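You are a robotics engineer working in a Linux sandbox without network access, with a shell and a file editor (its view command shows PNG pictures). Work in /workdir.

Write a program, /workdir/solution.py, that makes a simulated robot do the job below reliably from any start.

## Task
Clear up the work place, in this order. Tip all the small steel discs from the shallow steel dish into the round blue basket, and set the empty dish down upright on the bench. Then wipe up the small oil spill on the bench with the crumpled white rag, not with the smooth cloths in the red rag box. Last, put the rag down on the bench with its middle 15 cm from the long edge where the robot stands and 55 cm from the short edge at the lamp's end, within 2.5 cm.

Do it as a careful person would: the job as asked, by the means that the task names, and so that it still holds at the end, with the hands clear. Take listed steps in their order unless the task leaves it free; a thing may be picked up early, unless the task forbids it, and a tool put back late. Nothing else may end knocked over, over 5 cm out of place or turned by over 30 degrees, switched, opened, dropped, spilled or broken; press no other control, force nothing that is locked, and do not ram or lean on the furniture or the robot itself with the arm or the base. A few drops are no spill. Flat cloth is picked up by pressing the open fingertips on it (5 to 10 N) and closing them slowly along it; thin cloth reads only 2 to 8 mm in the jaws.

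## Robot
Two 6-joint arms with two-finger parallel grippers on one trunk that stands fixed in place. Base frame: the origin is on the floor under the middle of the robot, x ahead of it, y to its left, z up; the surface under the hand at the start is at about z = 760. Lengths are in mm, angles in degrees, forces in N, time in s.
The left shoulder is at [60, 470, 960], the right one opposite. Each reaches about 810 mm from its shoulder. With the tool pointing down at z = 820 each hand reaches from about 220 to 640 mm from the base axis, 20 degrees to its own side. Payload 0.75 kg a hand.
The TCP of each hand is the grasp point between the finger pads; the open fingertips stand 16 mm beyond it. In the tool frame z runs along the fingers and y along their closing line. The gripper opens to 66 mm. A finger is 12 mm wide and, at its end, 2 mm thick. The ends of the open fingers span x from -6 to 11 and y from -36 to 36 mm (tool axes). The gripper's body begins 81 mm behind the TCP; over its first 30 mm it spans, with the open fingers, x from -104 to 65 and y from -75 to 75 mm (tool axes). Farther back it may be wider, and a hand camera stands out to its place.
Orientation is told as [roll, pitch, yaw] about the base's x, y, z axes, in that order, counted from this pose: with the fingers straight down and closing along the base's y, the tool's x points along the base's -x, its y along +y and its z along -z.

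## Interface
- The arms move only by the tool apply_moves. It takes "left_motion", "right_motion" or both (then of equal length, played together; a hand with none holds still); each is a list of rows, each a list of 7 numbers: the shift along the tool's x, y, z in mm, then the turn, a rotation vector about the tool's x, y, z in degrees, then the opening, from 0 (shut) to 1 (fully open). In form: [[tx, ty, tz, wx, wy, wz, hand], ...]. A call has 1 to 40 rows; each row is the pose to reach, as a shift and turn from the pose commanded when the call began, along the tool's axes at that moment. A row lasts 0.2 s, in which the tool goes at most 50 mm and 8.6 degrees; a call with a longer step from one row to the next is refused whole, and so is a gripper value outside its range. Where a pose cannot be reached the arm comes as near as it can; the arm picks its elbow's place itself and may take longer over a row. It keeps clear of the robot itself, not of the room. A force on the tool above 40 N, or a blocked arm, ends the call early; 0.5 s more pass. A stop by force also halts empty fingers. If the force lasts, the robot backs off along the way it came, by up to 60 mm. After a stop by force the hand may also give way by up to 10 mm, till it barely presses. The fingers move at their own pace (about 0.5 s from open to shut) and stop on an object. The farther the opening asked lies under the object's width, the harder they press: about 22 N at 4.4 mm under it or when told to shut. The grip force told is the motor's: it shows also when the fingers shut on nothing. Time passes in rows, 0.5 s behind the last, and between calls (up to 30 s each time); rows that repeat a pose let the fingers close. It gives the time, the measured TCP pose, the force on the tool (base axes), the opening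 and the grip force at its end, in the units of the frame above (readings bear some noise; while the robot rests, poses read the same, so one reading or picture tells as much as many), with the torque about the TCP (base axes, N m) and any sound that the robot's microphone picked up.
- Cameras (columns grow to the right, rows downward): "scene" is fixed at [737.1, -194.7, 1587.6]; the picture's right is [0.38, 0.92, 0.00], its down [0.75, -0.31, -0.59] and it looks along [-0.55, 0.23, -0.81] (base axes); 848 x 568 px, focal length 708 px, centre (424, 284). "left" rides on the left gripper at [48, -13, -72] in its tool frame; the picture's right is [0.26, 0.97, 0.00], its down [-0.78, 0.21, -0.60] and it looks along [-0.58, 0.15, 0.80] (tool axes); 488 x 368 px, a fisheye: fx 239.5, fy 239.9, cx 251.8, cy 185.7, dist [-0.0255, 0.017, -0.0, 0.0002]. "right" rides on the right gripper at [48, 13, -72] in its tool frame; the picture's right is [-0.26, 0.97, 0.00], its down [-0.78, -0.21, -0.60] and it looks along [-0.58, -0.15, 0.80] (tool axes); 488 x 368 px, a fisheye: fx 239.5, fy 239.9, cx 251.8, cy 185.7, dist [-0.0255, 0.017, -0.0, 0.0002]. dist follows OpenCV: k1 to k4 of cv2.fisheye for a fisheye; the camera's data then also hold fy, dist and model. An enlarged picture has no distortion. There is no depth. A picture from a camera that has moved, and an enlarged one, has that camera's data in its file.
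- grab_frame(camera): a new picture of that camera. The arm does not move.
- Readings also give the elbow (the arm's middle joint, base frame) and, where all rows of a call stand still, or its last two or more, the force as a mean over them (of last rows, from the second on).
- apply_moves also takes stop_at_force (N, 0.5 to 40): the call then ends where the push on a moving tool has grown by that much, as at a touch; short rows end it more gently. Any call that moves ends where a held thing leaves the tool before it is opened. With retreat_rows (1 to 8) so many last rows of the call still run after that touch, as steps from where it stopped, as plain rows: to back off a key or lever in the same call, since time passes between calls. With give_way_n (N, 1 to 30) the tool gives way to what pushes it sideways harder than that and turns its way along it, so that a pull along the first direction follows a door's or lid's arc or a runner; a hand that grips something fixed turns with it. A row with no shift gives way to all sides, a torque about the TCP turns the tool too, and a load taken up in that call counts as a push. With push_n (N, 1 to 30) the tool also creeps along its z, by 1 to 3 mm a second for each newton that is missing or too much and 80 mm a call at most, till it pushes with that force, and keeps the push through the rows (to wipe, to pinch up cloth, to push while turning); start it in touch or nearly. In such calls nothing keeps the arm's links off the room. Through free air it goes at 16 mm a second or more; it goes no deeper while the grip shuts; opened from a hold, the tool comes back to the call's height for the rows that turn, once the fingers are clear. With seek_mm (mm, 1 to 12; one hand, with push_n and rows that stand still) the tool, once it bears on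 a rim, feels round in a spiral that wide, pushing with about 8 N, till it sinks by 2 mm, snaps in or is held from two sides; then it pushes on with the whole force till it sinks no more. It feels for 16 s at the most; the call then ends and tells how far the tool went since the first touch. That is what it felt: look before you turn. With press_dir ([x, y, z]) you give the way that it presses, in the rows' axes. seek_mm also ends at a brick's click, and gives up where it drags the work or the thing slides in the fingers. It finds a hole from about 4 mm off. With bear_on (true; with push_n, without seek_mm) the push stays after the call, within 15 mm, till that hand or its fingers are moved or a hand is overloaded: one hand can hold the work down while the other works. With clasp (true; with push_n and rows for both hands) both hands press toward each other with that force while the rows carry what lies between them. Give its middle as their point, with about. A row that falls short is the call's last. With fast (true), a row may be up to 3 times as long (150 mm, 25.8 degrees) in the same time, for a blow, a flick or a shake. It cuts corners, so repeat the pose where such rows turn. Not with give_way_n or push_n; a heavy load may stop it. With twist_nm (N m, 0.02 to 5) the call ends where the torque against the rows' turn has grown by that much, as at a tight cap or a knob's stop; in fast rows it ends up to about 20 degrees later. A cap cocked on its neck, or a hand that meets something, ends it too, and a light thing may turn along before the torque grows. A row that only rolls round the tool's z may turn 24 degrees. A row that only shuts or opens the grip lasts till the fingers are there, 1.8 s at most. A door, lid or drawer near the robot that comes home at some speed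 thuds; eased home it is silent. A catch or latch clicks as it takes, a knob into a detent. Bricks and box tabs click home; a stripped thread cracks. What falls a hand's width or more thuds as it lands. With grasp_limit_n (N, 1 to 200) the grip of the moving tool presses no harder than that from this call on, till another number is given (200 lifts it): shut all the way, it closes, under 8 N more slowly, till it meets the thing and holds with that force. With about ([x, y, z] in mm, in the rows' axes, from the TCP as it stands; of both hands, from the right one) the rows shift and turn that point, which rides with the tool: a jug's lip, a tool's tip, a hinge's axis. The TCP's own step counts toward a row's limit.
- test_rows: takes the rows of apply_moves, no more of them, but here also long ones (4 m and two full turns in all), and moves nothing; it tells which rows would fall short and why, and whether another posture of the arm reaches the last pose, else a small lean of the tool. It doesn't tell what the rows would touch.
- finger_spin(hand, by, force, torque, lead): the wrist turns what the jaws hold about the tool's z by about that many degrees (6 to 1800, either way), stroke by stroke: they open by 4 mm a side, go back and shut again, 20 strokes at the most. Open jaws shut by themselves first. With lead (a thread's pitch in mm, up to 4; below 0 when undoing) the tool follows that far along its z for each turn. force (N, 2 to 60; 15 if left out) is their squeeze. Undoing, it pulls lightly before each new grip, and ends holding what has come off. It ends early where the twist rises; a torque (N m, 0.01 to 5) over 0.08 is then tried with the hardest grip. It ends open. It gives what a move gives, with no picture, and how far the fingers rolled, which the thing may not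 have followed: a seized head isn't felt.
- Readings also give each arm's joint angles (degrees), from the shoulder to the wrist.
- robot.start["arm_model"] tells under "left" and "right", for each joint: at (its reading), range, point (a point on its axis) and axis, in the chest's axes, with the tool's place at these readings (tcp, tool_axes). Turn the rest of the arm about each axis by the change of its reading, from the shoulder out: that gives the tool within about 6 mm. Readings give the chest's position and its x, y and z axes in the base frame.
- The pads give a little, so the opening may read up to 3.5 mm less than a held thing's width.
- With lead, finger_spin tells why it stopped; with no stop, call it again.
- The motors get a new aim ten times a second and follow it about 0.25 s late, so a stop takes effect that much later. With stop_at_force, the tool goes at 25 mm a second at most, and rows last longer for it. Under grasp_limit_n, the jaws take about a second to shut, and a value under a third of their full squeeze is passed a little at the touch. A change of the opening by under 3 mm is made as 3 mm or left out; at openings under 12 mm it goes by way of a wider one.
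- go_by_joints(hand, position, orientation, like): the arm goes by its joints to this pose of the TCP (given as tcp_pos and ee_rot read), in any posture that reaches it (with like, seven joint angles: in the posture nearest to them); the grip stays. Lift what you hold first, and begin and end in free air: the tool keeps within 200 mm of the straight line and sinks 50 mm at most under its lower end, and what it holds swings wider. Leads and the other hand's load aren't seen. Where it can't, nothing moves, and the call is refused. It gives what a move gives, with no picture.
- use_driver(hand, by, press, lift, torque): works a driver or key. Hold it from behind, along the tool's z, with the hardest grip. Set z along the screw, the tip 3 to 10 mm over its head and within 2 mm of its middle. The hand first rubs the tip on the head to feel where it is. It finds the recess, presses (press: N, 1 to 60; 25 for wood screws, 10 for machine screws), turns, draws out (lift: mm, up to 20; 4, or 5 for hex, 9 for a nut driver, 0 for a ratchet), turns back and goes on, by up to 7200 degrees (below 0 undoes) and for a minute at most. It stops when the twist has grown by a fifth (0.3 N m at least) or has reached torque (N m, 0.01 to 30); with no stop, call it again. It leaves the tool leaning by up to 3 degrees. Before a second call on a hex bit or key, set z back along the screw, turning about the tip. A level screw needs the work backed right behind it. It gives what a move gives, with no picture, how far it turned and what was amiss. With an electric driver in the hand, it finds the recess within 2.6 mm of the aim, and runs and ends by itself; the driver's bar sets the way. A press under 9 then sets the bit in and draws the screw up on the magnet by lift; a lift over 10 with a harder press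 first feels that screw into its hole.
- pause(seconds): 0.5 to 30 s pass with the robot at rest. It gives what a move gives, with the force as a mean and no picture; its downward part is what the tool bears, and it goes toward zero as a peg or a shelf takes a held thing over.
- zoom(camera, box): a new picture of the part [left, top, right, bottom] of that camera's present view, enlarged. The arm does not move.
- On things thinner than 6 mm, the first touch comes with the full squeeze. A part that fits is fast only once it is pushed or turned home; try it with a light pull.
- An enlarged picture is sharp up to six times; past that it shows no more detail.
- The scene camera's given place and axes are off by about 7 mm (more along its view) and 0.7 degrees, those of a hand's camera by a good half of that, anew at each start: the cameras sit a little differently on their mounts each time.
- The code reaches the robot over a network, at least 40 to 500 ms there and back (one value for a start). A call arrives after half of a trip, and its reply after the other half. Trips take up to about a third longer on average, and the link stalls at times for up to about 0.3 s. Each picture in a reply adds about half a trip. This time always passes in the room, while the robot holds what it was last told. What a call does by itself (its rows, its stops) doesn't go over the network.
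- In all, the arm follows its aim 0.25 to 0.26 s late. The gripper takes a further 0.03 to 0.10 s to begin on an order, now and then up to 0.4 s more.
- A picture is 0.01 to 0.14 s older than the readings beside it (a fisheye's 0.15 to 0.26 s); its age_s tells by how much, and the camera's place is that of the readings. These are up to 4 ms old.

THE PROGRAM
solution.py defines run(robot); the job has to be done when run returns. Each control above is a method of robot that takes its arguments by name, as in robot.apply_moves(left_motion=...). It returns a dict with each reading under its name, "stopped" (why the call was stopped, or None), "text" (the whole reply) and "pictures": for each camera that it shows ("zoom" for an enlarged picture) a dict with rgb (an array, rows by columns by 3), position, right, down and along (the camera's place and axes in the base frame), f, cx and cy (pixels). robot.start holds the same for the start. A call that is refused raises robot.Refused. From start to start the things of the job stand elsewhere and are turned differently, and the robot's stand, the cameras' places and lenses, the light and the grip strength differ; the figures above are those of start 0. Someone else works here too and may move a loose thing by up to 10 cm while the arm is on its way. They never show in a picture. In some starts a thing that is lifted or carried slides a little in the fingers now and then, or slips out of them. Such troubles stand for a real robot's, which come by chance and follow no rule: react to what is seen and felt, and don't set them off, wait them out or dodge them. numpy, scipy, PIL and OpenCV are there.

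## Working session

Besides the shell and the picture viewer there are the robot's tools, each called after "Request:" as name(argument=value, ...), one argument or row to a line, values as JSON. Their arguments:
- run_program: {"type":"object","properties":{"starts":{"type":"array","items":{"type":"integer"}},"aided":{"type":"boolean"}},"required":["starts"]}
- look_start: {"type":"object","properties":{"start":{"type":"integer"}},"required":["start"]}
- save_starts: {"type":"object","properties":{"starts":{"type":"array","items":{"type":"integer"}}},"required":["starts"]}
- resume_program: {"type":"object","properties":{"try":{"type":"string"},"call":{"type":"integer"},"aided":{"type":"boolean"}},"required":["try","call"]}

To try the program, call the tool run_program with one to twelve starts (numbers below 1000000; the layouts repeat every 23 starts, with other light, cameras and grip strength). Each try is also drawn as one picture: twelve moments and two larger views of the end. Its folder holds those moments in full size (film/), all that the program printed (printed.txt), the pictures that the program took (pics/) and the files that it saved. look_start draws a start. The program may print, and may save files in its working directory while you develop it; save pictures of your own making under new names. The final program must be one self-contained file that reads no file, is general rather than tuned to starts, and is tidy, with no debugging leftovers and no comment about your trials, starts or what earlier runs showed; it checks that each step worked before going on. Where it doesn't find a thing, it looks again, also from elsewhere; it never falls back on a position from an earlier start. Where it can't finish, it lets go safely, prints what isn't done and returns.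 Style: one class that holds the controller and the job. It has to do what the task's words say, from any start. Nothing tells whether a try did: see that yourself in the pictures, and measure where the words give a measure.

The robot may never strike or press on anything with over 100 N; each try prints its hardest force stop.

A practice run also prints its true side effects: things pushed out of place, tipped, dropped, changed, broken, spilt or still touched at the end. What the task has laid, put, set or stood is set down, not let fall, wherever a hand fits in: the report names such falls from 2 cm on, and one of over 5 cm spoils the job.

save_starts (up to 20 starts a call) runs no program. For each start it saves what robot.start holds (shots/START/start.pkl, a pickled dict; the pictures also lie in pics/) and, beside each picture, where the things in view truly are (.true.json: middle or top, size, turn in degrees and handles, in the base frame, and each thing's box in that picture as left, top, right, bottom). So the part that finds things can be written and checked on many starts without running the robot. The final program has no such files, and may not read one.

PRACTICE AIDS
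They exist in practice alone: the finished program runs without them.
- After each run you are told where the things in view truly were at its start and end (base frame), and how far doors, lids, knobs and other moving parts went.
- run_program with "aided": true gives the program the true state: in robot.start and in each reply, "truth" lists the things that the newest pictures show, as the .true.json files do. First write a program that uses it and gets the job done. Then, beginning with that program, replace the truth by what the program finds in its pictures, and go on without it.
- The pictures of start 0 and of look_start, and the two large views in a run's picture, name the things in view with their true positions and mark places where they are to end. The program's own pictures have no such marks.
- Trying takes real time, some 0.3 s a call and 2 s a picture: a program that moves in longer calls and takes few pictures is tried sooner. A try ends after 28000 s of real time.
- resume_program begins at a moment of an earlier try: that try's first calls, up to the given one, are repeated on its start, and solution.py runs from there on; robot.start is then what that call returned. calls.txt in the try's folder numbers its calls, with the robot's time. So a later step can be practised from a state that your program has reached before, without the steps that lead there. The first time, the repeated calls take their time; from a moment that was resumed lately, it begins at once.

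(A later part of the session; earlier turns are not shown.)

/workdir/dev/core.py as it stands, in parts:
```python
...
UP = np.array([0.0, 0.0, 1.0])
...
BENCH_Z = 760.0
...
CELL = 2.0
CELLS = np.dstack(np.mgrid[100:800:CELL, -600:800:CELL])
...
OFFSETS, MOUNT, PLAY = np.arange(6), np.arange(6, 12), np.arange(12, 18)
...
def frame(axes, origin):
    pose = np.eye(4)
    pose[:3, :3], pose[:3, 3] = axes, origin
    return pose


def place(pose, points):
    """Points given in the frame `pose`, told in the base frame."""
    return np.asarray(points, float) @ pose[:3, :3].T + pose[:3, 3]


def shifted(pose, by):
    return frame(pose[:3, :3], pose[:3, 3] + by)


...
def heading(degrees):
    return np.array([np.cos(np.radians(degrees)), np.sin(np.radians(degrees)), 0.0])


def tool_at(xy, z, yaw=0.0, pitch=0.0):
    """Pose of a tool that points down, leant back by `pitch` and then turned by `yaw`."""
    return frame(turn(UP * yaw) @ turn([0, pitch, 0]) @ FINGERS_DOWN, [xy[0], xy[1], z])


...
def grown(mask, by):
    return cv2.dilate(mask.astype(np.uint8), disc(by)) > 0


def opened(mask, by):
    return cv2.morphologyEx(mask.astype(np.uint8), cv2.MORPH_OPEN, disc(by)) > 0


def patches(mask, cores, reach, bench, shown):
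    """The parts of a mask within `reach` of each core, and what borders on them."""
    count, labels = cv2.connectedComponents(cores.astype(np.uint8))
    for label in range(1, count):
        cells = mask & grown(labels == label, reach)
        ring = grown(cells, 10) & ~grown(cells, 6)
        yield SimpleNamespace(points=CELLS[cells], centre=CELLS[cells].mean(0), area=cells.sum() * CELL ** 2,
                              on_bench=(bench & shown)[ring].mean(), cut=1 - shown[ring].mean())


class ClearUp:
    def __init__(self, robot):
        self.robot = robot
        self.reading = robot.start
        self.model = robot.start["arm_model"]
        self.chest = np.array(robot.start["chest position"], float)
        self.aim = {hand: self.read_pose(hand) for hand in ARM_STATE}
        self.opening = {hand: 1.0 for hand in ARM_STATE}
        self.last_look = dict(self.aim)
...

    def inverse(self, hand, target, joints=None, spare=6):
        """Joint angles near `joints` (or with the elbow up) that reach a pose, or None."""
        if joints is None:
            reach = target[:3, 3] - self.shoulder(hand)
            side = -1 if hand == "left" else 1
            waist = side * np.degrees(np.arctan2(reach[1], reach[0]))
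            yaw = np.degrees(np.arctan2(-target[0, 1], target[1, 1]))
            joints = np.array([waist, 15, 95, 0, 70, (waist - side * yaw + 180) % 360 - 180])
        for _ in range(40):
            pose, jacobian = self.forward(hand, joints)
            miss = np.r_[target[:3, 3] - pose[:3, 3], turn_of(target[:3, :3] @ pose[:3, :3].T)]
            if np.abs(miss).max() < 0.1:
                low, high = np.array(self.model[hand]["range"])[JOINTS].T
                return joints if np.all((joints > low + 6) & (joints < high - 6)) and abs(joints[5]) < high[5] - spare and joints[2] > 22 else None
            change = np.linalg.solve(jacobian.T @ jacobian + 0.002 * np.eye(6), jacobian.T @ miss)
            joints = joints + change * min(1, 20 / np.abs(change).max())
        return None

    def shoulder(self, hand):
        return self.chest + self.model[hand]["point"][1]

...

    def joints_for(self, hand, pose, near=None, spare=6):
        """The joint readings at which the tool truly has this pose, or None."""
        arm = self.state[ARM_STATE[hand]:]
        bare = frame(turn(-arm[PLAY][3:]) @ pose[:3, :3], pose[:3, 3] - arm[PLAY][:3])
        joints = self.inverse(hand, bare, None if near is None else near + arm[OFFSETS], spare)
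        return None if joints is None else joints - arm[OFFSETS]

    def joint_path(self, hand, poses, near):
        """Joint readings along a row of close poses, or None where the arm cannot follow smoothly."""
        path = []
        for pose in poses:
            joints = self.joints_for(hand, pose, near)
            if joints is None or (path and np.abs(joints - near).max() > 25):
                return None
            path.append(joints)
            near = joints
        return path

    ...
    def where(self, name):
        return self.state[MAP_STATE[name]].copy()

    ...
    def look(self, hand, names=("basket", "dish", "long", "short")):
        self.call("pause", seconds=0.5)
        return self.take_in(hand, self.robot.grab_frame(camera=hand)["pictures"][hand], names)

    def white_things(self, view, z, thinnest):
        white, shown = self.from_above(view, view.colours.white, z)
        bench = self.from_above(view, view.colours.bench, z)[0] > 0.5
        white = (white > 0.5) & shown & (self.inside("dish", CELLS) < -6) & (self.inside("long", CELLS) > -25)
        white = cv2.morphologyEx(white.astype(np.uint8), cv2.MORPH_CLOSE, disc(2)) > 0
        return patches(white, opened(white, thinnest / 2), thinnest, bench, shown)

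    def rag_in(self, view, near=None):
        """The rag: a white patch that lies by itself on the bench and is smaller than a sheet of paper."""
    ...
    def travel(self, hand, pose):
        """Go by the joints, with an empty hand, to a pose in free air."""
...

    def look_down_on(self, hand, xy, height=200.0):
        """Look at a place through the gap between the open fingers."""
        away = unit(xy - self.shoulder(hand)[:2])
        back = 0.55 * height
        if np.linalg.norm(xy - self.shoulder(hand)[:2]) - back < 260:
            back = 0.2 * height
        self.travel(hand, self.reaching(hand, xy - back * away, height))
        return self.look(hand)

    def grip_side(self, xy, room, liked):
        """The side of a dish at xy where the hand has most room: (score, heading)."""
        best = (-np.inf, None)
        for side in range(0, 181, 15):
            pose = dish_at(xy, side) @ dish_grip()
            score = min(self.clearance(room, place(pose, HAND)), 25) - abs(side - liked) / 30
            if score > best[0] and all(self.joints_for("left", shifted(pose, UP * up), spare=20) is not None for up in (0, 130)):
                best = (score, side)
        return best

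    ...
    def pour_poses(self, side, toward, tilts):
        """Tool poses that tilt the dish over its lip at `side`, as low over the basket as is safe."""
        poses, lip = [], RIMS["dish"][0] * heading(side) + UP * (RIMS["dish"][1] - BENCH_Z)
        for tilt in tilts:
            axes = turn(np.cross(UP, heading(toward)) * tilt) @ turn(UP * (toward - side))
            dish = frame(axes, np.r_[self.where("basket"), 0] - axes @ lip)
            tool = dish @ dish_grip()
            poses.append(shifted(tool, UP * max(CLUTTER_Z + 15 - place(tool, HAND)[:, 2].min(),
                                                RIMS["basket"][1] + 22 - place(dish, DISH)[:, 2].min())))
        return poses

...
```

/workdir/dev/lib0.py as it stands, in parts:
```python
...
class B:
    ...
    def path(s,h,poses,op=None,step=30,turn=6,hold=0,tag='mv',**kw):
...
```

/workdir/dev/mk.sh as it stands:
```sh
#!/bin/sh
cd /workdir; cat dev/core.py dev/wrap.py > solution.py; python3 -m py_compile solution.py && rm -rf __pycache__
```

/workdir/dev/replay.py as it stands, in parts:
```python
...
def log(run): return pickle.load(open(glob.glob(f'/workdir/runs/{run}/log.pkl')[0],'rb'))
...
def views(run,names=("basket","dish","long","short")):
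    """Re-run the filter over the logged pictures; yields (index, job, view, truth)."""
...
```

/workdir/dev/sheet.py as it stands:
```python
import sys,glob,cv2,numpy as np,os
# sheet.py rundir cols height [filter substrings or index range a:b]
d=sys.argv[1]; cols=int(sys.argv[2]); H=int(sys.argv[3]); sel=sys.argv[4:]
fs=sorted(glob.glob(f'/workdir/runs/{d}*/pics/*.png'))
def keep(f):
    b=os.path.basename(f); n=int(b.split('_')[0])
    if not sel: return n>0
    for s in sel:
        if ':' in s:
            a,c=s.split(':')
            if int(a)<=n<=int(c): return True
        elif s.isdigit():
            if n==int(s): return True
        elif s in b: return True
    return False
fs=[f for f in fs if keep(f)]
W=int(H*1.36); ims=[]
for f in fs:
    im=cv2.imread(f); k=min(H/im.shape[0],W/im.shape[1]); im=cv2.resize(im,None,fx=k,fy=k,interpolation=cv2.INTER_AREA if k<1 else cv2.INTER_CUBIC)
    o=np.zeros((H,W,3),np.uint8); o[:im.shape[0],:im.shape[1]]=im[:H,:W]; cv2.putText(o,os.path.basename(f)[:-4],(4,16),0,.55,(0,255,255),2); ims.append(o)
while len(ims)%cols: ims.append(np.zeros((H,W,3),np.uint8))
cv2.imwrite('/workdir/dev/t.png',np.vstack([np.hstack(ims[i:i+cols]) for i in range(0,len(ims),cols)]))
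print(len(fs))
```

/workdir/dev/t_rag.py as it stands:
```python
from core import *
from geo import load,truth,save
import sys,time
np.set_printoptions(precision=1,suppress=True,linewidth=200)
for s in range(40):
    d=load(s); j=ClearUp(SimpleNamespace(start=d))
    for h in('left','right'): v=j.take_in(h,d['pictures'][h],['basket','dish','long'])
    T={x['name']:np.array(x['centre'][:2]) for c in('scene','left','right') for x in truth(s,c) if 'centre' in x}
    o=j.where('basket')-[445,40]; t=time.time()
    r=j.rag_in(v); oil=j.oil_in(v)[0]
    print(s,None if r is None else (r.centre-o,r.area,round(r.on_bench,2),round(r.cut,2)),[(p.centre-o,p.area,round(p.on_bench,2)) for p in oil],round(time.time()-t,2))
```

```bash
cd /workdir/dev; python3 - <<'E'
s=open('core.py').read()
s=s.replace("def inverse(self, hand, target, joints=None, spare=6):","def inverse(self, hand, target, joints=None):")
s=s.replace(" and abs(joints[5]) < high[5] - spare","")
s=s.replace("def joints_for(self, hand, pose, near=None, spare=6):","def joints_for(self, hand, pose, near=None):")
s=s.replace("None if near is None else near + arm[OFFSETS], spare)","None if near is None else near + arm[OFFSETS])")
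s=s.replace('''    def joint_path(self''','''    def at_ease(self, hand, pose):
        """Whether a pose is in reach with the wrist neither straight nor wound up."""
        joints = self.joints_for(hand, pose)
        return joints is not None and joints[4] > 28 and abs(joints[5]) < 155

    def joint_path(self''')
s=s.replace('all(self.joints_for("left", shifted(pose, UP * up), spare=20) is not None for up in (0, 130))','all(self.at_ease("left", shifted(pose, UP * up)) for up in (0, 130))')
a=s.index('def patches('); b=s.index('class ClearUp')
s=s[:a]+'''def patches(mask, cores, reach, bench, shown):
    """Share a mask out among the cores within `reach`, and tell what borders on each part."""
    if not cores.any():
        return
    apart, nearest = cv2.distanceTransformWithLabels((~cores).astype(np.uint8), cv2.DIST_L2, 5)
    for label in np.unique(nearest):
        cells = mask & (nearest == label) & (apart * CELL <= reach)
        if cells.any():
            ring = grown(cells, 8) & ~grown(cells, 4)
            yield SimpleNamespace(points=CELLS[cells], centre=CELLS[cells].mean(0), area=cells.sum() * CELL ** 2,
                                  on_bench=(bench & shown)[ring].mean(), cut=1 - shown[ring].mean())


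'''+s[b:]
s=s.replace("opened(white, thinnest / 2), thinnest, bench, shown)","opened(white, thinnest / 2), 0.6 * thinnest, bench, shown)")
a=s.index('    def look_down_on('); b=s.index('    def grip_side(')
s=s[:a]+'''    def look_down_on(self, hand, xy, height=220.0, swing=0.0):
        """Look at a place so that it shows just over the gap between the open fingers."""
        away, side = xy - self.shoulder(hand)[:2], -1 if hand == "left" else 1
        for pitch in (0, -10, -20, -30):
            pose = tool_at((0, 0), BENCH_Z + height, np.degrees(np.arctan2(away[1], away[0])) + swing, pitch)
            camera, line = place(pose, [48, 13 * side, -72]), pose[:3, :3] @ [-0.3, -0.1 * side, 1]
            if self.travel(hand, shifted(pose, [*(xy - camera[:2] - line[:2] * (BENCH_Z - camera[2]) / line[2]), 0])):
                break
        return self.look(hand)

'''+s[b:]
s=s.replace('''dish = frame(axes, np.r_[self.where("basket"), 0] - axes @ lip)''','''dish = frame(axes, np.r_[self.where("basket"), 0] - 12 * heading(toward) * tilt / 90 - axes @ lip)''')
open('core.py','w').write(s)
E
python3 t_rag.py | sed 's/array//g; s/np.float64//g' | cut -c1-100; python3 - <<'E'
from replay import *
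for run in('008_start12','008_start19'):
    for i,j,v,T in views(run):
        if v.hand=='right':
            r=j.rag_in(v); print(i,None if r is None else (r.centre,r.area,round(r.on_bench,2),round(r.cut,2)))
E
./mk.sh
```

```text
0 None [(([292.1, -52.4]), (2212.0), (1.0))] 0.29
1 None [(([296.3, -54.5]), (2216.0), (1.0))] 0.33
2 None [(([292.6, -48.4]), (2172.0), (1.0))] 0.3
3 None [(([293.7, -51.4]), (2176.0), (1.0))] 0.32
4 None [(([294.8, -51.6]), (2136.0), (1.0))] 0.34
5 None [(([292. , -52.2]), (2212.0), (1.0))] 0.32
6 None [(([292.8, -51.3]), (2180.0), (1.0))] 0.32
7 None [(([292.4, -49.9]), (2228.0), (1.0))] 0.3
8 None [(([291.8, -49.6]), (2196.0), (1.0))] 0.32
9 None [(([293.9, -51.9]), (2200.0), (1.0))] 0.31
10 None [(([294.5, -56.5]), (2280.0), (1.0))] 0.31
11 None [(([291.8, -48.8]), (2200.0), (1.0)), (([ 782.4, -215.7]), (2388.0), (0.69))] 0.3
12 (([ 303. , -177.8]), (12308.0), (0.75), (0.23)) [(([295.5, -50.2]), (2076.0), (1.0))] 0.21
13 None [(([736.6, -12.8]), (2228.0), (1.0))] 0.29
14 None [(([294.3, -47.7]), (2192.0), (1.0))] 0.31
15 (([ 325.6, -201.1]), (17468.0), (0.81), (0.15)) [(([300.6, -58.1]), (2204.0), (1.0)), (([ 494.1, 
16 None [(([295.4, -56.3]), (2220.0), (1.0)), (([ 789.3, -201.8]), (2276.0), (0.65))] 0.3
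17 None [(([294.6, -51.8]), (2112.0), (1.0))] 0.31
18 (([ 307.2, -184.4]), (14724.0), (0.84), (0.15)) [(([294.2, -48.2]), (2156.0), (1.0)), (([ 470.4, 
19 None [(([293.8, -52.6]), (2268.0), (1.0))] 0.3
20 None [(([293.3, -50.8]), (2212.0), (1.0))] 0.3
21 None [(([291.8, -49.7]), (2228.0), (1.0))] 0.29
22 None [(([291.6, -47.3]), (2244.0), (1.0))] 0.33
23 None [(([290.9, -49. ]), (2176.0), (1.0))] 0.31
24 None [(([295.3, -53.1]), (2156.0), (1.0)), (([ 786.7, -207.5]), (1736.0), (0.68))] 0.32
25 None [(([293.6, -50.7]), (2176.0), (1.0))] 0.32
26 None [(([294.1, -52.7]), (2212.0), (1.0))] 0.3
27 None [(([297.8, -50.6]), (2160.0), (1.0)), (([ 477. , -295.1]), (64.0), (0.67))] 0.32
28 None [(([291.4, -47.7]), (2204.0), (1.0))] 0.31
29 None [(([292. , -50.6]), (2192.0), (1.0))] 0.34
30 None [(([294.2, -51.6]), (2192.0), (1.0)), (([ 794.2, -220.3]), (1252.0), (0.79))] 0.31
31 (([ 306.6, -192.6]), (16744.0), (0.9), (0.0)) [(([290.6, -47.5]), (2188.0), (1.0))] 0.22
32 None [(([293.6, -52.8]), (2292.0), (1.0)), (([ 490.3, -291.9]), (48.0), (0.6)), (([ 503.4, -288.6
33 (([ 308.2, -206.3]), (15228.0), (0.72), (0.23)) [(([296.2, -65.2]), (2284.0), (1.0))] 0.22
34 None [(([291. , -46.9]), (2184.0), (1.0))] 0.33
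35 None [(([299.4, -50.7]), (2032.0), (1.0))] 0.3
36 (([ 312.7, -194.7]), (16720.0), (0.91), (0.0)) [(([293.5, -50.9]), (2188.0), (1.0))] 0.24
37 None [(([295.7, -47.1]), (2072.0), (1.0))] 0.35
38 (([ 323.6, -197.3]), (16888.0), (0.85), (0.14)) [(([300.1, -56.2]), (2184.0), (1.0)), (([ 502.5, 
39 None [(([294.5, -52.7]), (2212.0), (1.0))] 0.34
0 (array([ 395. , -195.4]), np.float64(12308.0), np.float64(0.75), np.float64(0.23))
48 None
51 (array([ 404.5, -182.8]), np.float64(14492.0), np.float64(0.8), np.float64(0.17))
54 (array([ 412.9, -193.7]), np.float64(16136.0), np.float64(0.71), np.float64(0.24))
57 None
60 None
0 None
51 None
54 (array([ 354.5, -148.6]), np.float64(17064.0), np.float64(0.84), np.float64(0.12))
57 (array([ 357.7, -143. ]), np.float64(17080.0), np.float64(0.79), np.float64(0.14))
60 (array([ 358.7, -144. ]), np.float64(16916.0), np.float64(0.73), np.float64(0.17))
63 (array([ 360.2, -144.6]), np.float64(16584.0), np.float64(0.73), np.float64(0.22))
```

Request:
run_program(
  starts=[0,12,19],
  aided=true,
)

```text
start 0: the program ran to its end; ended at 277 s after 129 calls; force stops 0; side effects: none; picture: runs/009_start0/film.png
truly, at the start (base frame, mm): steel sample dish middle [278.0, 94.0, 772.0], turned 168.0 degrees; blue basket middle [445.0, 40.0, 793.0], turned -90.0 degrees; sample disc middle [266.0, 96.0, 765.0], turned -95.0 degrees; sample disc middle [282.0, 82.0, 765.0], turned -95.0 degrees; sample disc middle [286.0, 103.0, 765.0], turned -130.0 degrees; sample disc middle [246.0, 101.0, 765.0], turned -157.0 degrees; sample disc middle [253.0, 73.0, 765.0], turned 175.0 degrees; sample disc middle [279.0, 61.0, 765.0], turned -146.0 degrees; sample disc middle [304.0, 74.0, 765.0], turned -143.0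 degrees; sample disc middle [310.0, 102.0, 765.0], turned 174.0 degrees; sample disc middle [292.0, 124.0, 765.0], turned 174.0 degrees; sample disc middle [263.0, 123.0, 765.0], turned -72.0 degrees; white rag middle [313.0, -197.0, 768.0], its own corners [[227.0, -219.0, 760.0], [348.0, -282.0, 760.0], [387.0, -169.0, 764.0], [282.0, -105.0, 760.0]], 76% lying open; dimmer dial middle [557.0, 136.0, 797.0], turned to 0.0 degrees (shut 0.0, open 270.0); lamp dimmer middle [582.0, 244.0, 794.0], turned -5.0 degrees; passed disc middle [450.0, -310.0, 770.0], turned -61.0 degrees
truly, at the end (base frame, mm): steel sample dish middle [422.0, 437.0, 772.0], turned -131.0 degrees; blue basket middle [445.0, 40.0, 793.0], turned -90.0 degrees; sample disc middle [476.0, 43.0, 766.0], turned -130.0 degrees; sample disc middle [476.0, 54.0, 765.0], turned -114.0 degrees; sample disc middle [467.0, 57.0, 767.0], turned 167.0 degrees; sample disc middle [437.0, 51.0, 766.0], turned 71.0 degrees; sample disc middle [455.0, 37.0, 766.0], turned 39.0 degrees; sample disc middle [448.0, 49.0, 765.0], turned 86.0 degrees; sample disc middle [451.0, 69.0, 767.0], turned 60.0 degrees; sample disc middle [450.0, 71.0, 766.0], turned -118.0 degrees; sample disc middle [434.0, 71.0, 765.0], turned -123.0 degrees; sample disc middle [462.0, 84.0, 771.0], turned -11.0 degrees; white rag middle [340.0, 277.0, 770.0], its own corners [[356.0, 239.0, 769.0], [374.0, 237.0, 762.0], [332.0, 283.0, 761.0], [312.0, 289.0, 763.0]], 23% lying open; steel disc middle [316.0, -377.0, 764.0], turned -13.0 degrees; steel disc middle [320.0, -369.0, 761.0], turned -67.0 degrees; steel disc middle [336.0, -377.0, 764.0], turned 27.0 degrees
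truly, parts that move: dimmer dial turns from 0 (shut) to 270 (open) degrees: 0 at the start, 0 to 0 on the way, 0 at the end
y_rag<wipe_up          r true [275.9  -5.7 880.9] read [282.5, -10.1, 882.8] F [-10. -20.  -2.] w 2.2 4.3  
#106 225.7 lay_rag<wipe_up          r true [275.5  -1.8 780.8] read [283.1, -6.3, 783.6] F [3. 5. 6.] w 2.2 5.0  
#107 228.1 set_jaws<lay_rag         r true [274.7  -3.3 777.4] read [282.2, -7.7, 780.2] F [ -6. -12.   4.] w 65.6 0.1  
#108 229.9 nudge<lay_rag            r true [273.2  -7.5 863. ] read [279.7, -11.7, 864.9] F [-1. -2. -8.] w 65.6 0.0  
#109 231.7 travel<park              r true [ 302.6 -327.1 1042.5] read [301.2, -328.6, 1038.4] F [12.  6.  4.] w 65.6 0.0  
#110 233.2 travel<look_down_on      l true [244.1  34.  973.6] read [245.3, 26.1, 975.7] F [-7. 16. -4.] w 66.0 0.1  
   pic#112 left saw ['basket', 'long'] basket [435.1  38.8] dish [414.4 437.5] goal [337.1 271.5] skew 0.2
rag [271.6 -12. ] 7436.0 1.0 0.0
#113 236.2 pinch_rag<put_away       l true [267.6  -6.5 823.5] read [267.8, -16.4, 824.9] F [-8. 17.  2.] w 66.0 0.0  
   pic#115 left saw [] basket [435.1  38.8] dish [414.4 437.5] goal [337.1 271.5] skew 0.2
#116 239.1 pinch_rag<put_away       l true [269.8 -10.5 783.3] read [270.9, -20.4, 785.6] F [ 0. -3.  5.] w 66.0 0.0  
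#117 240.8 press<pinch_rag          l true [271.  -12.1 776.9] read [272.1, -22.0, 779.4] F [-1.  1. 13.] w 66.0 0.1  
#118 246.2 press<pinch_rag          l true [269.7 -14.1 776.3] read [270.8, -24.0, 778.9] F [-2.  2. 12.] w 2.4 22.1  
#119 248.2 nudge<pinch_rag          l true [268.5  -6.7 869. ] read [269.3, -16.4, 870.5] F [-0.  1. -9.] w 2.4 21.9  
   pic#121 left saw [] basket [435.1  38.8] dish [414.4 437.5] goal [337.1 271.5] skew 0.2
#122 252.4 lay_rag<put_away         l true [333.8 271.3 875.6] read [338.2, 265.2, 875.6] F [12. -9. -2.] w 2.4 21.9  
#123 254.4 lay_rag<put_away         l true [337.9 270.3 782.1] read [342.9, 264.4, 783.4] F [ 1. -3. 10.] w 2.4 21.9  
#124 271.5 set_jaws<lay_rag         l true [335.4 273.5 777.7] read [340.4, 267.5, 778.9] F [0. 0. 4.] w 66.0 0.1  
#125 273.3 nudge<lay_rag            l true [332.5 275.6 876.2] read [337.0, 269.5, 876.1] F [ 0.  1. -9.] w 66.0 0.1  
#126 274.4 travel<look_down_on      l true [295.1 284.  967.2] read [299.0, 277.5, 966.1] F [ 1.  1. -8.] w 66.0 0.1  
   pic#128 left saw ['basket', 'dish', 'long'] basket [433.5  42.1] dish [410.  435.4] goal [334.8 271.8] skew 0.3
rag [332.2 271.5] 4692.0 1.0 0.0 off [-2.5 -0.3]
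#129 277.0 travel<park              l true [ 299.5  329.6 1038.4] read [306.9, 325.0, 1037.7] F [ 1. -1. -8.] w 66.0 0.2

start 12: the program ran to its end; ended at 267 s after 128 calls; force stops 0; side effects: none; picture: runs/009_start12/film.png
truly, at the start (base frame, mm): steel sample dish middle [388.0, 129.0, 772.0], turned 178.0 degrees; blue basket middle [545.0, 40.0, 793.0], turned -90.0 degrees; sample disc middle [376.0, 129.0, 765.0], turned -85.0 degrees; sample disc middle [394.0, 118.0, 765.0], turned -85.0 degrees; sample disc middle [394.0, 139.0, 765.0], turned -120.0 degrees; sample disc middle [355.0, 130.0, 765.0], turned -147.0 degrees; sample disc middle [367.0, 104.0, 765.0], turned -175.0 degrees; sample disc middle [394.0, 97.0, 765.0], turned -136.0 degrees; sample disc middle [417.0, 114.0, 765.0], turned -133.0 degrees; sample disc middle [418.0, 142.0, 765.0], turned -176.0 degrees; sample disc middle [396.0, 161.0, 765.0], turned -176.0 degrees; sample disc middle [368.0, 155.0, 765.0], turned -62.0 degrees; green bench top top [735.0, -650.0, 760.0], turned -90.0 degrees; white rag middle [413.0, -197.0, 768.0], its own corners [[327.0, -219.0, 760.0], [449.0, -282.0, 760.0], [487.0, -168.0, 764.0], [382.0, -105.0, 760.0]], 76% lying open; dimmer dial middle [657.0, 136.0, 797.0], turned to 0.0 degrees (shut 0.0, open 270.0)
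truly, at the end (base frame, mm): steel sample dish middle [520.0, 435.0, 772.0], turned -147.0 degrees; blue basket middle [545.0, 40.0, 793.0], turned -90.0 degrees; sample disc middle [551.0, 74.0, 765.0], turned -75.0 degrees; sample disc middle [557.0, 71.0, 767.0], turned 131.0 degrees; sample disc middle [566.0, 63.0, 769.0], turned 58.0 degrees; sample disc middle [537.0, 67.0, 766.0], turned -36.0 degrees; sample disc middle [556.0, 50.0, 766.0], turned -81.0 degrees; sample disc middle [545.0, 67.0, 768.0], turned -143.0 degrees; sample disc middle [573.0, 60.0, 766.0], turned -104.0 degrees; green bench top top [735.0, -650.0, 760.0], turned -90.0 degrees; white rag middle [448.0, 278.0, 769.0], its own corners [[410.0, 250.0, 760.0], [453.0, 232.0, 760.0], [462.0, 300.0, 763.0], [407.0, 301.0, 760.0]], 28% lying open; steel disc middle [395.0, -401.0, 763.0], turned -57.0 degrees; steel disc middle [403.0, -384.0, 761.0], turned -59.0 degrees; steel disc middle [416.0, -377.0, 764.0], turned -13.0 degrees; steel disc middle [413.0, -390.0, 763.0], turned -11.0 degrees; steel disc middle [393.0, -415.0, 761.0], turned -53.0 degrees
truly, parts that move: dimmer dial turns from 0 (shut) to 270 (open) degrees: 0 at the start, 0 to 0 on the way, 0 at the end
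7.3 lay_rag<wipe_up          r true [374.2  -1.3 880.1] read [380.2, -13.7, 880.3] F [-16. -26.  -3.] w 1.6 32.7  
#105 219.5 lay_rag<wipe_up          r true [374.8  -0.3 780.1] read [380.7, -12.4, 780.2] F [3. 5. 6.] w 1.6 33.1  
#106 227.1 set_jaws<lay_rag         r true [381.4  -5.6 778.1] read [387.1, -17.8, 778.3] F [ -5. -12.   4.] w 65.6 0.2  
#107 228.9 nudge<lay_rag            r true [371.8  -6.1 858.5] read [377.8, -18.5, 859.1] F [-0. -2. -8.] w 66.0 0.1  
#108 230.9 travel<park              r true [ 303.  -327.7 1043. ] read [302.1, -339.5, 1042.6] F [12.  7.  3.] w 66.0 0.0  
#109 232.8 travel<look_down_on      l true [341.9  27.  972.2] read [345.6, 19.5, 976.2] F [-12.  21.  -7.] w 66.0 0.0  
   pic#111 left saw ['basket', 'long'] basket [536.9  42.3] dish [510.5 436.7] goal [438.3 271.6] skew 0.6
rag [374.4 -14.6] 8536.0 1.0 0.0
#112 236.0 pinch_rag<put_away       l true [370.1 -14.6 825.9] read [371.7, -23.7, 829.9] F [ 1. -2.  5.] w 66.0 0.0  
   pic#114 left saw [] basket [536.9  42.3] dish [510.5 436.7] goal [438.3 271.6] skew 0.6
#115 238.9 pinch_rag<put_away       l true [370.7 -14.  781.6] read [372.5, -23.4, 785.4] F [ 2. -5.  5.] w 66.0 0.0  
#116 240.7 press<pinch_rag          l true [370.9 -14.4 778.2] read [372.7, -23.8, 782.0] F [-7. 10. 11.] w 66.0 0.1  
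#117 249.9 press<pinch_rag          l true [372.3 -16.8 778.1] read [374.1, -26.2, 782.0] F [ 0. -2. 11.] w 3.6 4.1  
#118 251.9 nudge<pinch_rag          l true [370.   -9.7 867.5] read [372.2, -18.6, 870.8] F [ 0.  1. -7.] w 1.8 32.9  
   pic#120 left saw [] basket [536.9  42.3] dish [510.5 436.7] goal [438.3 271.6] skew 0.6
#121 256.3 lay_rag<put_away         l true [432.1 270.9 872.1] read [439.0, 265.7, 873.7] F [12. -7. -4.] w 1.8 32.9  
#122 258.5 lay_rag<put_away         l true [434.7 271.2 778.2] read [441.6, 265.2, 780.1] F [1. 0. 5.] w 1.8 33.3  
#123 261.1 set_jaws<lay_rag         l true [434.4 271.3 776.9] read [441.3, 265.3, 778.8] F [-1.  0.  4.] w 65.8 0.1  
#124 262.9 nudge<lay_rag            l true [431.7 273.  871. ] read [438.7, 267.9, 872.5] F [-2. -1. -8.] w 65.8 0.1  
#125 263.9 travel<look_down_on      l true [396.5 276.1 964.6] read [403.4, 271.5, 966.1] F [ 8. -4. -3.] w 65.8 0.1  
   pic#127 left saw ['dish', 'long'] basket [536.7  42.6] dish [508.6 436.3] goal [438.3 271.6] skew 0.6
rag [438.6 279.9] 5916.0 1.0 0.0 off [0.3 8.3]
#128 266.6 travel<park              l true [ 303.4  328.2 1043.4] read [311.3, 323.7, 1045.0] F [10. -6.  3.] w 65.8 0.0

start 19: the program ran to its end; ended at 315 s after 137 calls; force stops 0; side effects: none; picture: runs/009_start19/film.png
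truly, at the start (base frame, mm): steel sample dish middle [297.0, 133.0, 772.0], turned -2.0 degrees; blue basket middle [495.0, 90.0, 793.0], turned -90.0 degrees; sample disc middle [309.0, 133.0, 765.0], turned 95.0 degrees; sample disc middle [291.0, 144.0, 765.0], turned 95.0 degrees; sample disc middle [291.0, 123.0, 765.0], turned 60.0 degrees; sample disc middle [330.0, 132.0, 765.0], turned 32.0 degrees; sample disc middle [318.0, 158.0, 765.0], turned 5.0 degrees; sample disc middle [291.0, 165.0, 765.0], turned 44.0 degrees; sample disc middle [268.0, 148.0, 765.0], turned 47.0 degrees; sample disc middle [267.0, 120.0, 765.0], turned 4.0 degrees; sample disc middle [289.0, 101.0, 765.0], turned 4.0 degrees; sample disc middle [316.0, 107.0, 765.0], turned 118.0 degrees; white rag middle [363.0, -147.0, 768.0], its own corners [[277.0, -169.0, 760.0], [399.0, -232.0, 760.0], [437.0, -118.0, 764.0], [332.0, -55.0, 760.0]], 76% lying open; steel disc middle [370.0, -319.0, 761.0], turned -67.0 degrees; passed disc middle [501.0, -260.0, 770.0], turned -61.0 degrees; steel disc middle [396.0, -314.0, 761.0], turned -9.0 degrees
truly, at the end (base frame, mm): steel sample dish middle [477.0, 480.0, 772.0], turned 71.0 degrees; blue basket middle [495.0, 90.0, 793.0], turned -90.0 degrees; sample disc middle [513.0, 131.0, 771.0], turned 72.0 degrees; sample disc middle [527.0, 102.0, 765.0], turned 174.0 degrees; sample disc middle [525.0, 124.0, 771.0], turned 125.0 degrees; sample disc middle [486.0, 123.0, 765.0], turned -155.0 degrees; sample disc middle [522.0, 81.0, 766.0], turned 110.0 degrees; sample disc middle [504.0, 115.0, 765.0], turned -174.0 degrees; sample disc middle [510.0, 112.0, 766.0], turned 62.0 degrees; sample disc middle [522.0,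 75.0, 765.0], turned -129.0 degrees; sample disc middle [506.0, 90.0, 765.0], turned 121.0 degrees; sample disc middle [494.0, 105.0, 767.0], turned -88.0 degrees; green bench top top [685.0, -600.0, 760.0], turned -90.0 degrees; white rag middle [404.0, 321.0, 769.0], its own corners [[410.0, 295.0, 760.0], [403.0, 279.0, 760.0], [422.0, 331.0, 760.0], [357.0, 349.0, 760.0]], 26% lying open; steel disc middle [345.0, -351.0, 763.0], turned -57.0 degrees; steel disc middle [353.0, -334.0, 761.0], turned -59.0 degrees
truly, parts that move: dimmer dial turns from 0 (shut) to 270 (open) degrees: 0 at the start, 0 to 0 on the way, 0 at the end
 244.2 lay_rag<wipe_up          r true [325.9  -4.8 881.5] read [327.1, -5.4, 882.8] F [-11. -22.  -2.] w 1.6 33.4  
#114 246.5 lay_rag<wipe_up          r true [326.8  -2.3 780.3] read [328.8, -3.2, 782.1] F [3. 5. 4.] w 1.6 33.6  
#115 249.2 set_jaws<lay_rag         r true [325.1  -2.3 777.5] read [327.1, -3.2, 779.3] F [2. 5. 4.] w 66.0 0.1  
#116 251.1 nudge<lay_rag            r true [324.2  -6.7 863.6] read [325.4, -7.2, 864.9] F [-2. -3. -8.] w 66.0 0.1  
#117 253.1 travel<park              r true [ 302.9 -327.1 1043.6] read [300.1, -324.5, 1041.0] F [11.  7.  4.] w 66.0 0.0  
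#118 254.8 travel<look_down_on      l true [295.6  29.6 972.9] read [303.4, 35.6, 974.9] F [-11.  21.  -6.] w 65.7 0.1  
   pic#120 left saw ['basket', 'long'] basket [488.8  82.9] dish [477.3 472.5] goal [394.2 310.8] skew -0.7
rag [324.3 -10.9] 7292.0 1.0 0.0
#121 258.2 pinch_rag<put_away       l true [320.7  -5.5 821.9] read [325.8, -0.5, 822.1] F [-12.  20.   1.] w 65.7 0.0  
   pic#123 left saw [] basket [488.8  82.9] dish [477.3 472.5] goal [394.2 310.8] skew -0.7
#124 261.4 pinch_rag<put_away       l true [323.5 -10.2 783.1] read [329.3, -5.5, 783.9] F [ 2. -5.  5.] w 65.7 0.0  
#125 263.3 press<pinch_rag          l true [324.4 -11.8 777.3] read [330.2, -7.1, 778.1] F [ 2. -5. 14.] w 65.7 0.0  
#126 273.1 press<pinch_rag          l true [320.3 -15.3 777. ] read [326.2, -10.7, 777.8] F [ 0. -7. 11.] w 2.5 32.9  
#127 275.2 nudge<pinch_rag          l true [321.3  -6.7 868.1] read [327.0, -1.8, 868.9] F [-3.  3. -9.] w 2.5 33.5  
   pic#129 left saw [] basket [488.8  82.9] dish [477.3 472.5] goal [394.2 310.8] skew -0.7
#130 280.2 lay_rag<put_away         l true [392.8 311.6 873.5] read [393.3, 317.5, 873.7] F [15. -7. -3.] w 2.5 32.5  
#131 282.5 lay_rag<put_away         l true [396.3 310.7 782.1] read [397.0, 316.4, 782.4] F [ 4. -1.  7.] w 2.5 32.9  
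#132 309.4 set_jaws<lay_rag         l true [396.4 310.9 781.6] read [397.1, 316.6, 781.9] F [1. 0. 1.] w 66.0 0.0  
#133 311.3 nudge<lay_rag            l true [387.7 313.8 876. ] read [388.2, 319.7, 876.1] F [-2.  2. -9.] w 66.0 0.0  
#134 312.4 travel<look_down_on      l true [349.8 315.  965.5] read [350.2, 320.6, 965.3] F [ -1.   0. -10.] w 66.0 0.0  
   pic#136 left saw ['dish', 'long'] basket [488.8  83. ] dish [476.1 472.3] goal [394.4 311.2] skew -0.8
rag [403.  314.3] 5496.0 1.0 0.0 off [8.6 3.2]
#137 315.4 travel<park              l true [ 300.8  330.6 1037.9] read [301.8, 334.7, 1037.6] F [ 1.  1. -9.] w 66.0 0.0
```

```bash
cd /workdir; grep -v "pic#" runs/009_start19/printed.txt | cut -c1-220 | sed -n 32,90p;  grep -h "left over" runs/009_start*/printed.txt | sed 's/array//g; s/np.float64//g'; python3 - <<'E'
import sys; sys.path.insert(0,'dev')
from replay import *
L=log('009_start19'); print(L[132]['text']); print(L[132]['args'])
import cv2
rows=[]
for s in(0,12,19):
    L=log(f'009_start{s}'); rows.append(np.hstack([cv2.resize(r['pictures']['zoom']['rgb'],(480,400)) for r in L if r['call']=='zoom']))
cv2.imwrite('dev/h.png',np.vstack(rows)[...,::-1])
E
python3 dev/sheet.py 009_start19 5 280 60:200
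```

```text
#61  97.9 travel<look_down_on      r true [ 320.9 -164.1  966.5] read [318.2, -164.2, 965.7] F [12. 13.  3.] w 66.0 0.0  
#64 101.2 pinch_rag<wipe_up        r true [ 351.8 -147.4  829.5] read [352.7, -149.8, 829.3] F [2. 2. 5.] w 66.0 0.1  
#67 104.5 pinch_rag<wipe_up        r true [ 352.7 -147.2  784.6] read [353.7, -149.6, 785.3] F [2. 3. 5.] w 66.0 0.2  
#68 106.4 press<pinch_rag          r true [ 353.3 -146.3  776.8] read [354.5, -148.8, 777.6] F [-3. -6. 16.] w 66.0 0.1  
#69 117.6 press<pinch_rag          r true [ 354.7 -146.2  776.9] read [355.9, -148.8, 777.7] F [-1. -1. 12.] w 1.9 33.1  
#70 119.7 nudge<pinch_rag          r true [ 349.9 -152.6  876.9] read [349.6, -154.0, 876.6] F [-2. -1. -9.] w 1.6 33.2  
#73 123.9 wipe<wipe_up             r true [302.8 -18.1 779.4] read [304.9, -19.6, 780.7] F [1. 3. 4.] w 1.9 33.2  
#74 125.5 press<wipe               r true [303.2 -17.3 776.4] read [305.4, -18.9, 777.7] F [-1. -2. 14.] w 1.6 32.8  
#75 134.3 press<wipe               r true [315.9   9.1 776.5] read [318.3, 7.9, 777.8] F [ -4. -19.   9.] w 1.6 32.9  
#76 143.0 press<wipe               r true [338.1  43.1 776.6] read [341.2, 42.9, 778.2] F [-16. -27.  10.] w 1.6 32.8  
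#77 144.3 press<wipe               r true [363.9  31.  776.5] read [367.2, 30.8, 778.3] F [-5.  3. 10.] w 1.9 32.9  
#78 146.0 nudge<wipe               r true [372.9  20.7 880.1] read [376.0, 20.9, 881.6] F [ -9. -12.  -4.] w 1.6 33.0  
#79 148.7 wipe_up<run              r true [ 363.6 -116.8  874.5] read [363.8, -118.1, 874.7] F [13. 16. -3.] w 1.6 33.3  
left over [(array([338.5,   5.5]), np.float64(1460.0))]
#83 154.1 wipe<wipe_up             r true [302.7 -18.1 782.3] read [304.4, -19.4, 783.9] F [3. 5. 6.] w 1.6 33.0  
#84 155.8 press<wipe               r true [303.1 -16.9 777.2] read [304.9, -18.2, 778.8] F [-0. -0. 11.] w 1.6 32.5  
#85 164.5 press<wipe               r true [314.3   9.9 776.4] read [316.4, 9.0, 778.1] F [ -6. -20.   8.] w 1.6 33.2  
#86 173.2 press<wipe               r true [337.9  42.7 776.3] read [340.7, 42.8, 778.2] F [-12. -23.  11.] w 1.6 33.2  
#87 174.5 press<wipe               r true [364.7  29.8 776.2] read [367.6, 29.8, 778.3] F [-6. -1.  9.] w 1.6 33.1  
#88 176.3 nudge<wipe               r true [371.1  19.9 875.6] read [373.9, 20.3, 877.3] F [-10. -14.  -5.] w 1.6 32.6  
#89 179.0 wipe_up<run              r true [ 360.5 -116.2  874.4] read [360.3, -117.3, 874.9] F [13. 16. -2.] w 1.6 32.3  
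left over [(array([306.8, -70. ]), np.float64(60.0)), (array([339.8,   6.3]), np.float64(104.0))]
#93 184.4 wipe<wipe_up             r true [302.3 -17.9 783. ] read [304.0, -19.2, 784.6] F [3. 4. 4.] w 1.6 33.4  
#94 186.1 press<wipe               r true [302.9 -17.1 776.5] read [304.7, -18.4, 778.1] F [-2. -4. 15.] w 1.6 33.1  
#95 194.8 press<wipe               r true [310.6  11.3 776.5] read [312.7, 10.4, 778.2] F [ -7. -19.   9.] w 1.6 33.3  
#96 203.4 press<wipe               r true [335.9  45.  776.3] read [338.7, 45.1, 778.3] F [-14. -22.  10.] w 1.6 32.8  
#97 204.7 press<wipe               r true [367.  28. 776.] read [369.9, 28.0, 778.1] F [-14. -14.   9.] w 1.6 33.0  
#98 206.6 nudge<wipe               r true [372.2  20.3 876. ] read [375.0, 20.8, 877.8] F [-10. -15.  -7.] w 1.6 33.1  
#99 209.3 wipe_up<run              r true [ 363.4 -116.1  874.3] read [363.3, -117.1, 874.9] F [13. 15. -2.] w 1.6 32.8  
left over []
#103 214.6 wipe<wipe_up             r true [300.1 -17.7 782.2] read [301.8, -18.9, 783.8] F [3. 4. 6.] w 1.6 33.3  
#104 216.3 press<wipe               r true [300.2 -17.2 775.9] read [302.0, -18.5, 777.6] F [ 2.  5. 16.] w 1.6 32.7  
#105 225.0 press<wipe               r true [312.9   9.4 776.1] read [314.9, 8.5, 777.8] F [ -6. -20.  10.] w 1.6 32.6  
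#106 233.7 press<wipe               r true [336.8  42.8 775.8] read [339.5, 42.9, 777.8] F [-17. -28.  11.] w 1.6 32.7  
#107 235.0 press<wipe               r true [362.4  30.1 775.8] read [365.3, 30.1, 777.9] F [-13. -12.   9.] w 1.6 32.9  
#108 236.7 nudge<wipe               r true [369.4  17.9 865.9] read [372.1, 18.3, 867.6] F [-2. -4. -7.] w 1.6 32.9  
#109 239.4 wipe_up<run              r true [ 360.8 -117.   876.1] read [360.6, -118.0, 876.7] F [12. 16. -1.] w 1.6 33.1  
left over [(array([322.7, -66.3]), np.float64(232.0))]
#113 244.2 lay_rag<wipe_up          r true [325.9  -4.8 881.5] read [327.1, -5.4, 882.8] F [-11. -22.  -2.] w 1.6 33.4  
#114 246.5 lay_rag<wipe_up          r true [326.8  -2.3 780.3] read [328.8, -3.2, 782.1] F [3. 5. 4.] w 1.6 33.6  
#115 249.2 set_jaws<lay_rag         r true [325.1  -2.3 777.5] read [327.1, -3.2, 779.3] F [2. 5. 4.] w 66.0 0.1  
#116 251.1 nudge<lay_rag            r true [324.2  -6.7 863.6] read [325.4, -7.2, 864.9] F [-2. -3. -8.] w 66.0 0.1  
#117 253.1 travel<park              r true [ 302.9 -327.1 1043.6] read [300.1, -324.5, 1041.0] F [11.  7.  4.] w 66.0 0.0  
#118 254.8 travel<look_down_on      l true [295.6  29.6 972.9] read [303.4, 35.6, 974.9] F [-11.  21.  -6.] w 65.7 0.1  
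rag [324.3 -10.9] 7292.0 1.0 0.0
#121 258.2 pinch_rag<put_away       l true [320.7  -5.5 821.9] read [325.8, -0.5, 822.1] F [-12.  20.   1.] w 65.7 0.0  
#124 261.4 pinch_rag<put_away       l true [323.5 -10.2 783.1] read [329.3, -5.5, 783.9] F [ 2. -5.  5.] w 65.7 0.0  
#125 263.3 press<pinch_rag          l true [324.4 -11.8 777.3] read [330.2, -7.1, 778.1] F [ 2. -5. 14.] w 65.7 0.0  
#126 273.1 press<pinch_rag          l true [320.3 -15.3 777. ] read [326.2, -10.7, 777.8] F [ 0. -7. 11.] w 2.5 32.9  
#127 275.2 nudge<pinch_rag          l true [321.3  -6.7 868.1] read [327.0, -1.8, 868.9] F [-3.  3. -9.] w 2.5 33.5  
#130 280.2 lay_rag<put_away         l true [392.8 311.6 873.5] read [393.3, 317.5, 873.7] F [15. -7. -3.] w 2.5 32.5  
#131 282.5 lay_rag<put_away         l true [396.3 310.7 782.1] read [397.0, 316.4, 782.4] F [ 4. -1.  7.] w 2.5 32.9  
#132 309.4 set_jaws<lay_rag         l true [396.4 310.9 781.6] read [397.1, 316.6, 781.9] F [1. 0. 1.] w 66.0 0.0  
#133 311.3 nudge<lay_rag            l true [387.7 313.8 876. ] read [388.2, 319.7, 876.1] F [-2.  2. -9.] w 66.0 0.0  
#134 312.4 travel<look_down_on      l true [349.8 315.  965.5] read [350.2, 320.6, 965.3] F [ -1.   0. -10.] w 66.0 0.0  
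rag [403.  314.3] 5496.0 1.0 0.0 off [8.6 3.2]
#137 315.4 travel<park              l true [ 300.8  330.6 1037.9] read [301.8, 334.7, 1037.6] F [ 1.  1. -9.] w 66.0 0.0  
left over [(([293.5, -28. ]), (252.0))]
left over []
left over []
left over []
left over [(([403. , -40.6]), (40.0))]
left over []
left over []
left over []
left over [(([338.5,   5.5]), (1460.0))]
left over [(([306.8, -70. ]), (60.0)), (([339.8,   6.3]), (104.0))]
left over []
left over [(([322.7, -66.3]), (232.0))]
time_s: 309.4
left_tcp_pos: [397.1, 316.6, 781.9]
left_ee_rot: [0.3, 0.3, -26.6]
left_contact_force: [1.0, 0.5, 1.1]
left_mean force: [0.51, -0.35, 0.53]
left_moment: [0.02, 0.13, 0.05]
left_width: 66.0
left_gripper_force: 0.0
left_joint angles: [24.6, 24.0, 0.0, 115.5, -0.5, 40.9, -1.7]
left_elbow: [220.3, 396.0, 1210.1]
right_tcp_pos: [296.9, -327.1, 1042.2]
right_ee_rot: [2.3, 1.2, 0.9]
right_contact_force: [1.7, 0.8, -0.7]
right_mean force: [2.72, 1.46, -0.3]
right_moment: [-0.01, -0.04, 0.05]
right_width: 66.0
right_gripper_force: 0.1
right_joint angles: [29.2, -15.5, 0.0, 109.9, 2.6, 85.6, 28.1]
right_elbow: [40.1, -481.1, 1265.0]
left joints allow a turn about the tool's z of: [170.0, -170.0]
chest position: [0.1, 0.1, 960.1]
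chest axes: [[1.0, 0.0, 0.0], [0.0, 1.0, 0.0], [0.0, 0.0, 1.0]]
{'left_motion': [[8.526512829121202e-14, 5.684341886080802e-14, 1.1368683772161603e-13, -6.054601813488891e-18, 1.6304337273477596e-17, 2.5458568525079017e-16, 0.16666666666666666], [8.526512829121202e-14, 5.684341886080802e-14, 1.1368683772161603e-13, -6.054601813488891e-18, 1.6304337273477596e-17, 2.5458568525079017e-16, 0.3333333333333333], [8.526512829121202e-14, 5.684341886080802e-14, 1.1368683772161603e-13, -6.054601813488891e-18, 1.6304337273477596e-17, 2.5458568525079017e-16, 0.5], [8.526512829121202e-14, 5.684341886080802e-14, 1.1368683772161603e-13, -6.054601813488891e-18, 1.6304337273477596e-17, 2.5458568525079017e-16, 0.6666666666666666], [8.526512829121202e-14, 5.684341886080802e-14, 1.1368683772161603e-13, -6.054601813488891e-18, 1.6304337273477596e-17, 2.5458568525079017e-16, 0.8333333333333333], [8.526512829121202e-14, 5.684341886080802e-14, 1.1368683772161603e-13, -6.054601813488891e-18, 1.6304337273477596e-17, 2.5458568525079017e-16, 1.0], [8.526512829121202e-14, 5.684341886080802e-14, 1.1368683772161603e-13, -6.054601813488891e-18, 1.6304337273477596e-17, 2.5458568525079017e-16, 1.0], [8.526512829121202e-14, 5.684341886080802e-14, 1.1368683772161603e-13, -6.054601813488891e-18, 1.6304337273477596e-17, 2.5458568525079017e-16, 1.0]]}
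19
```

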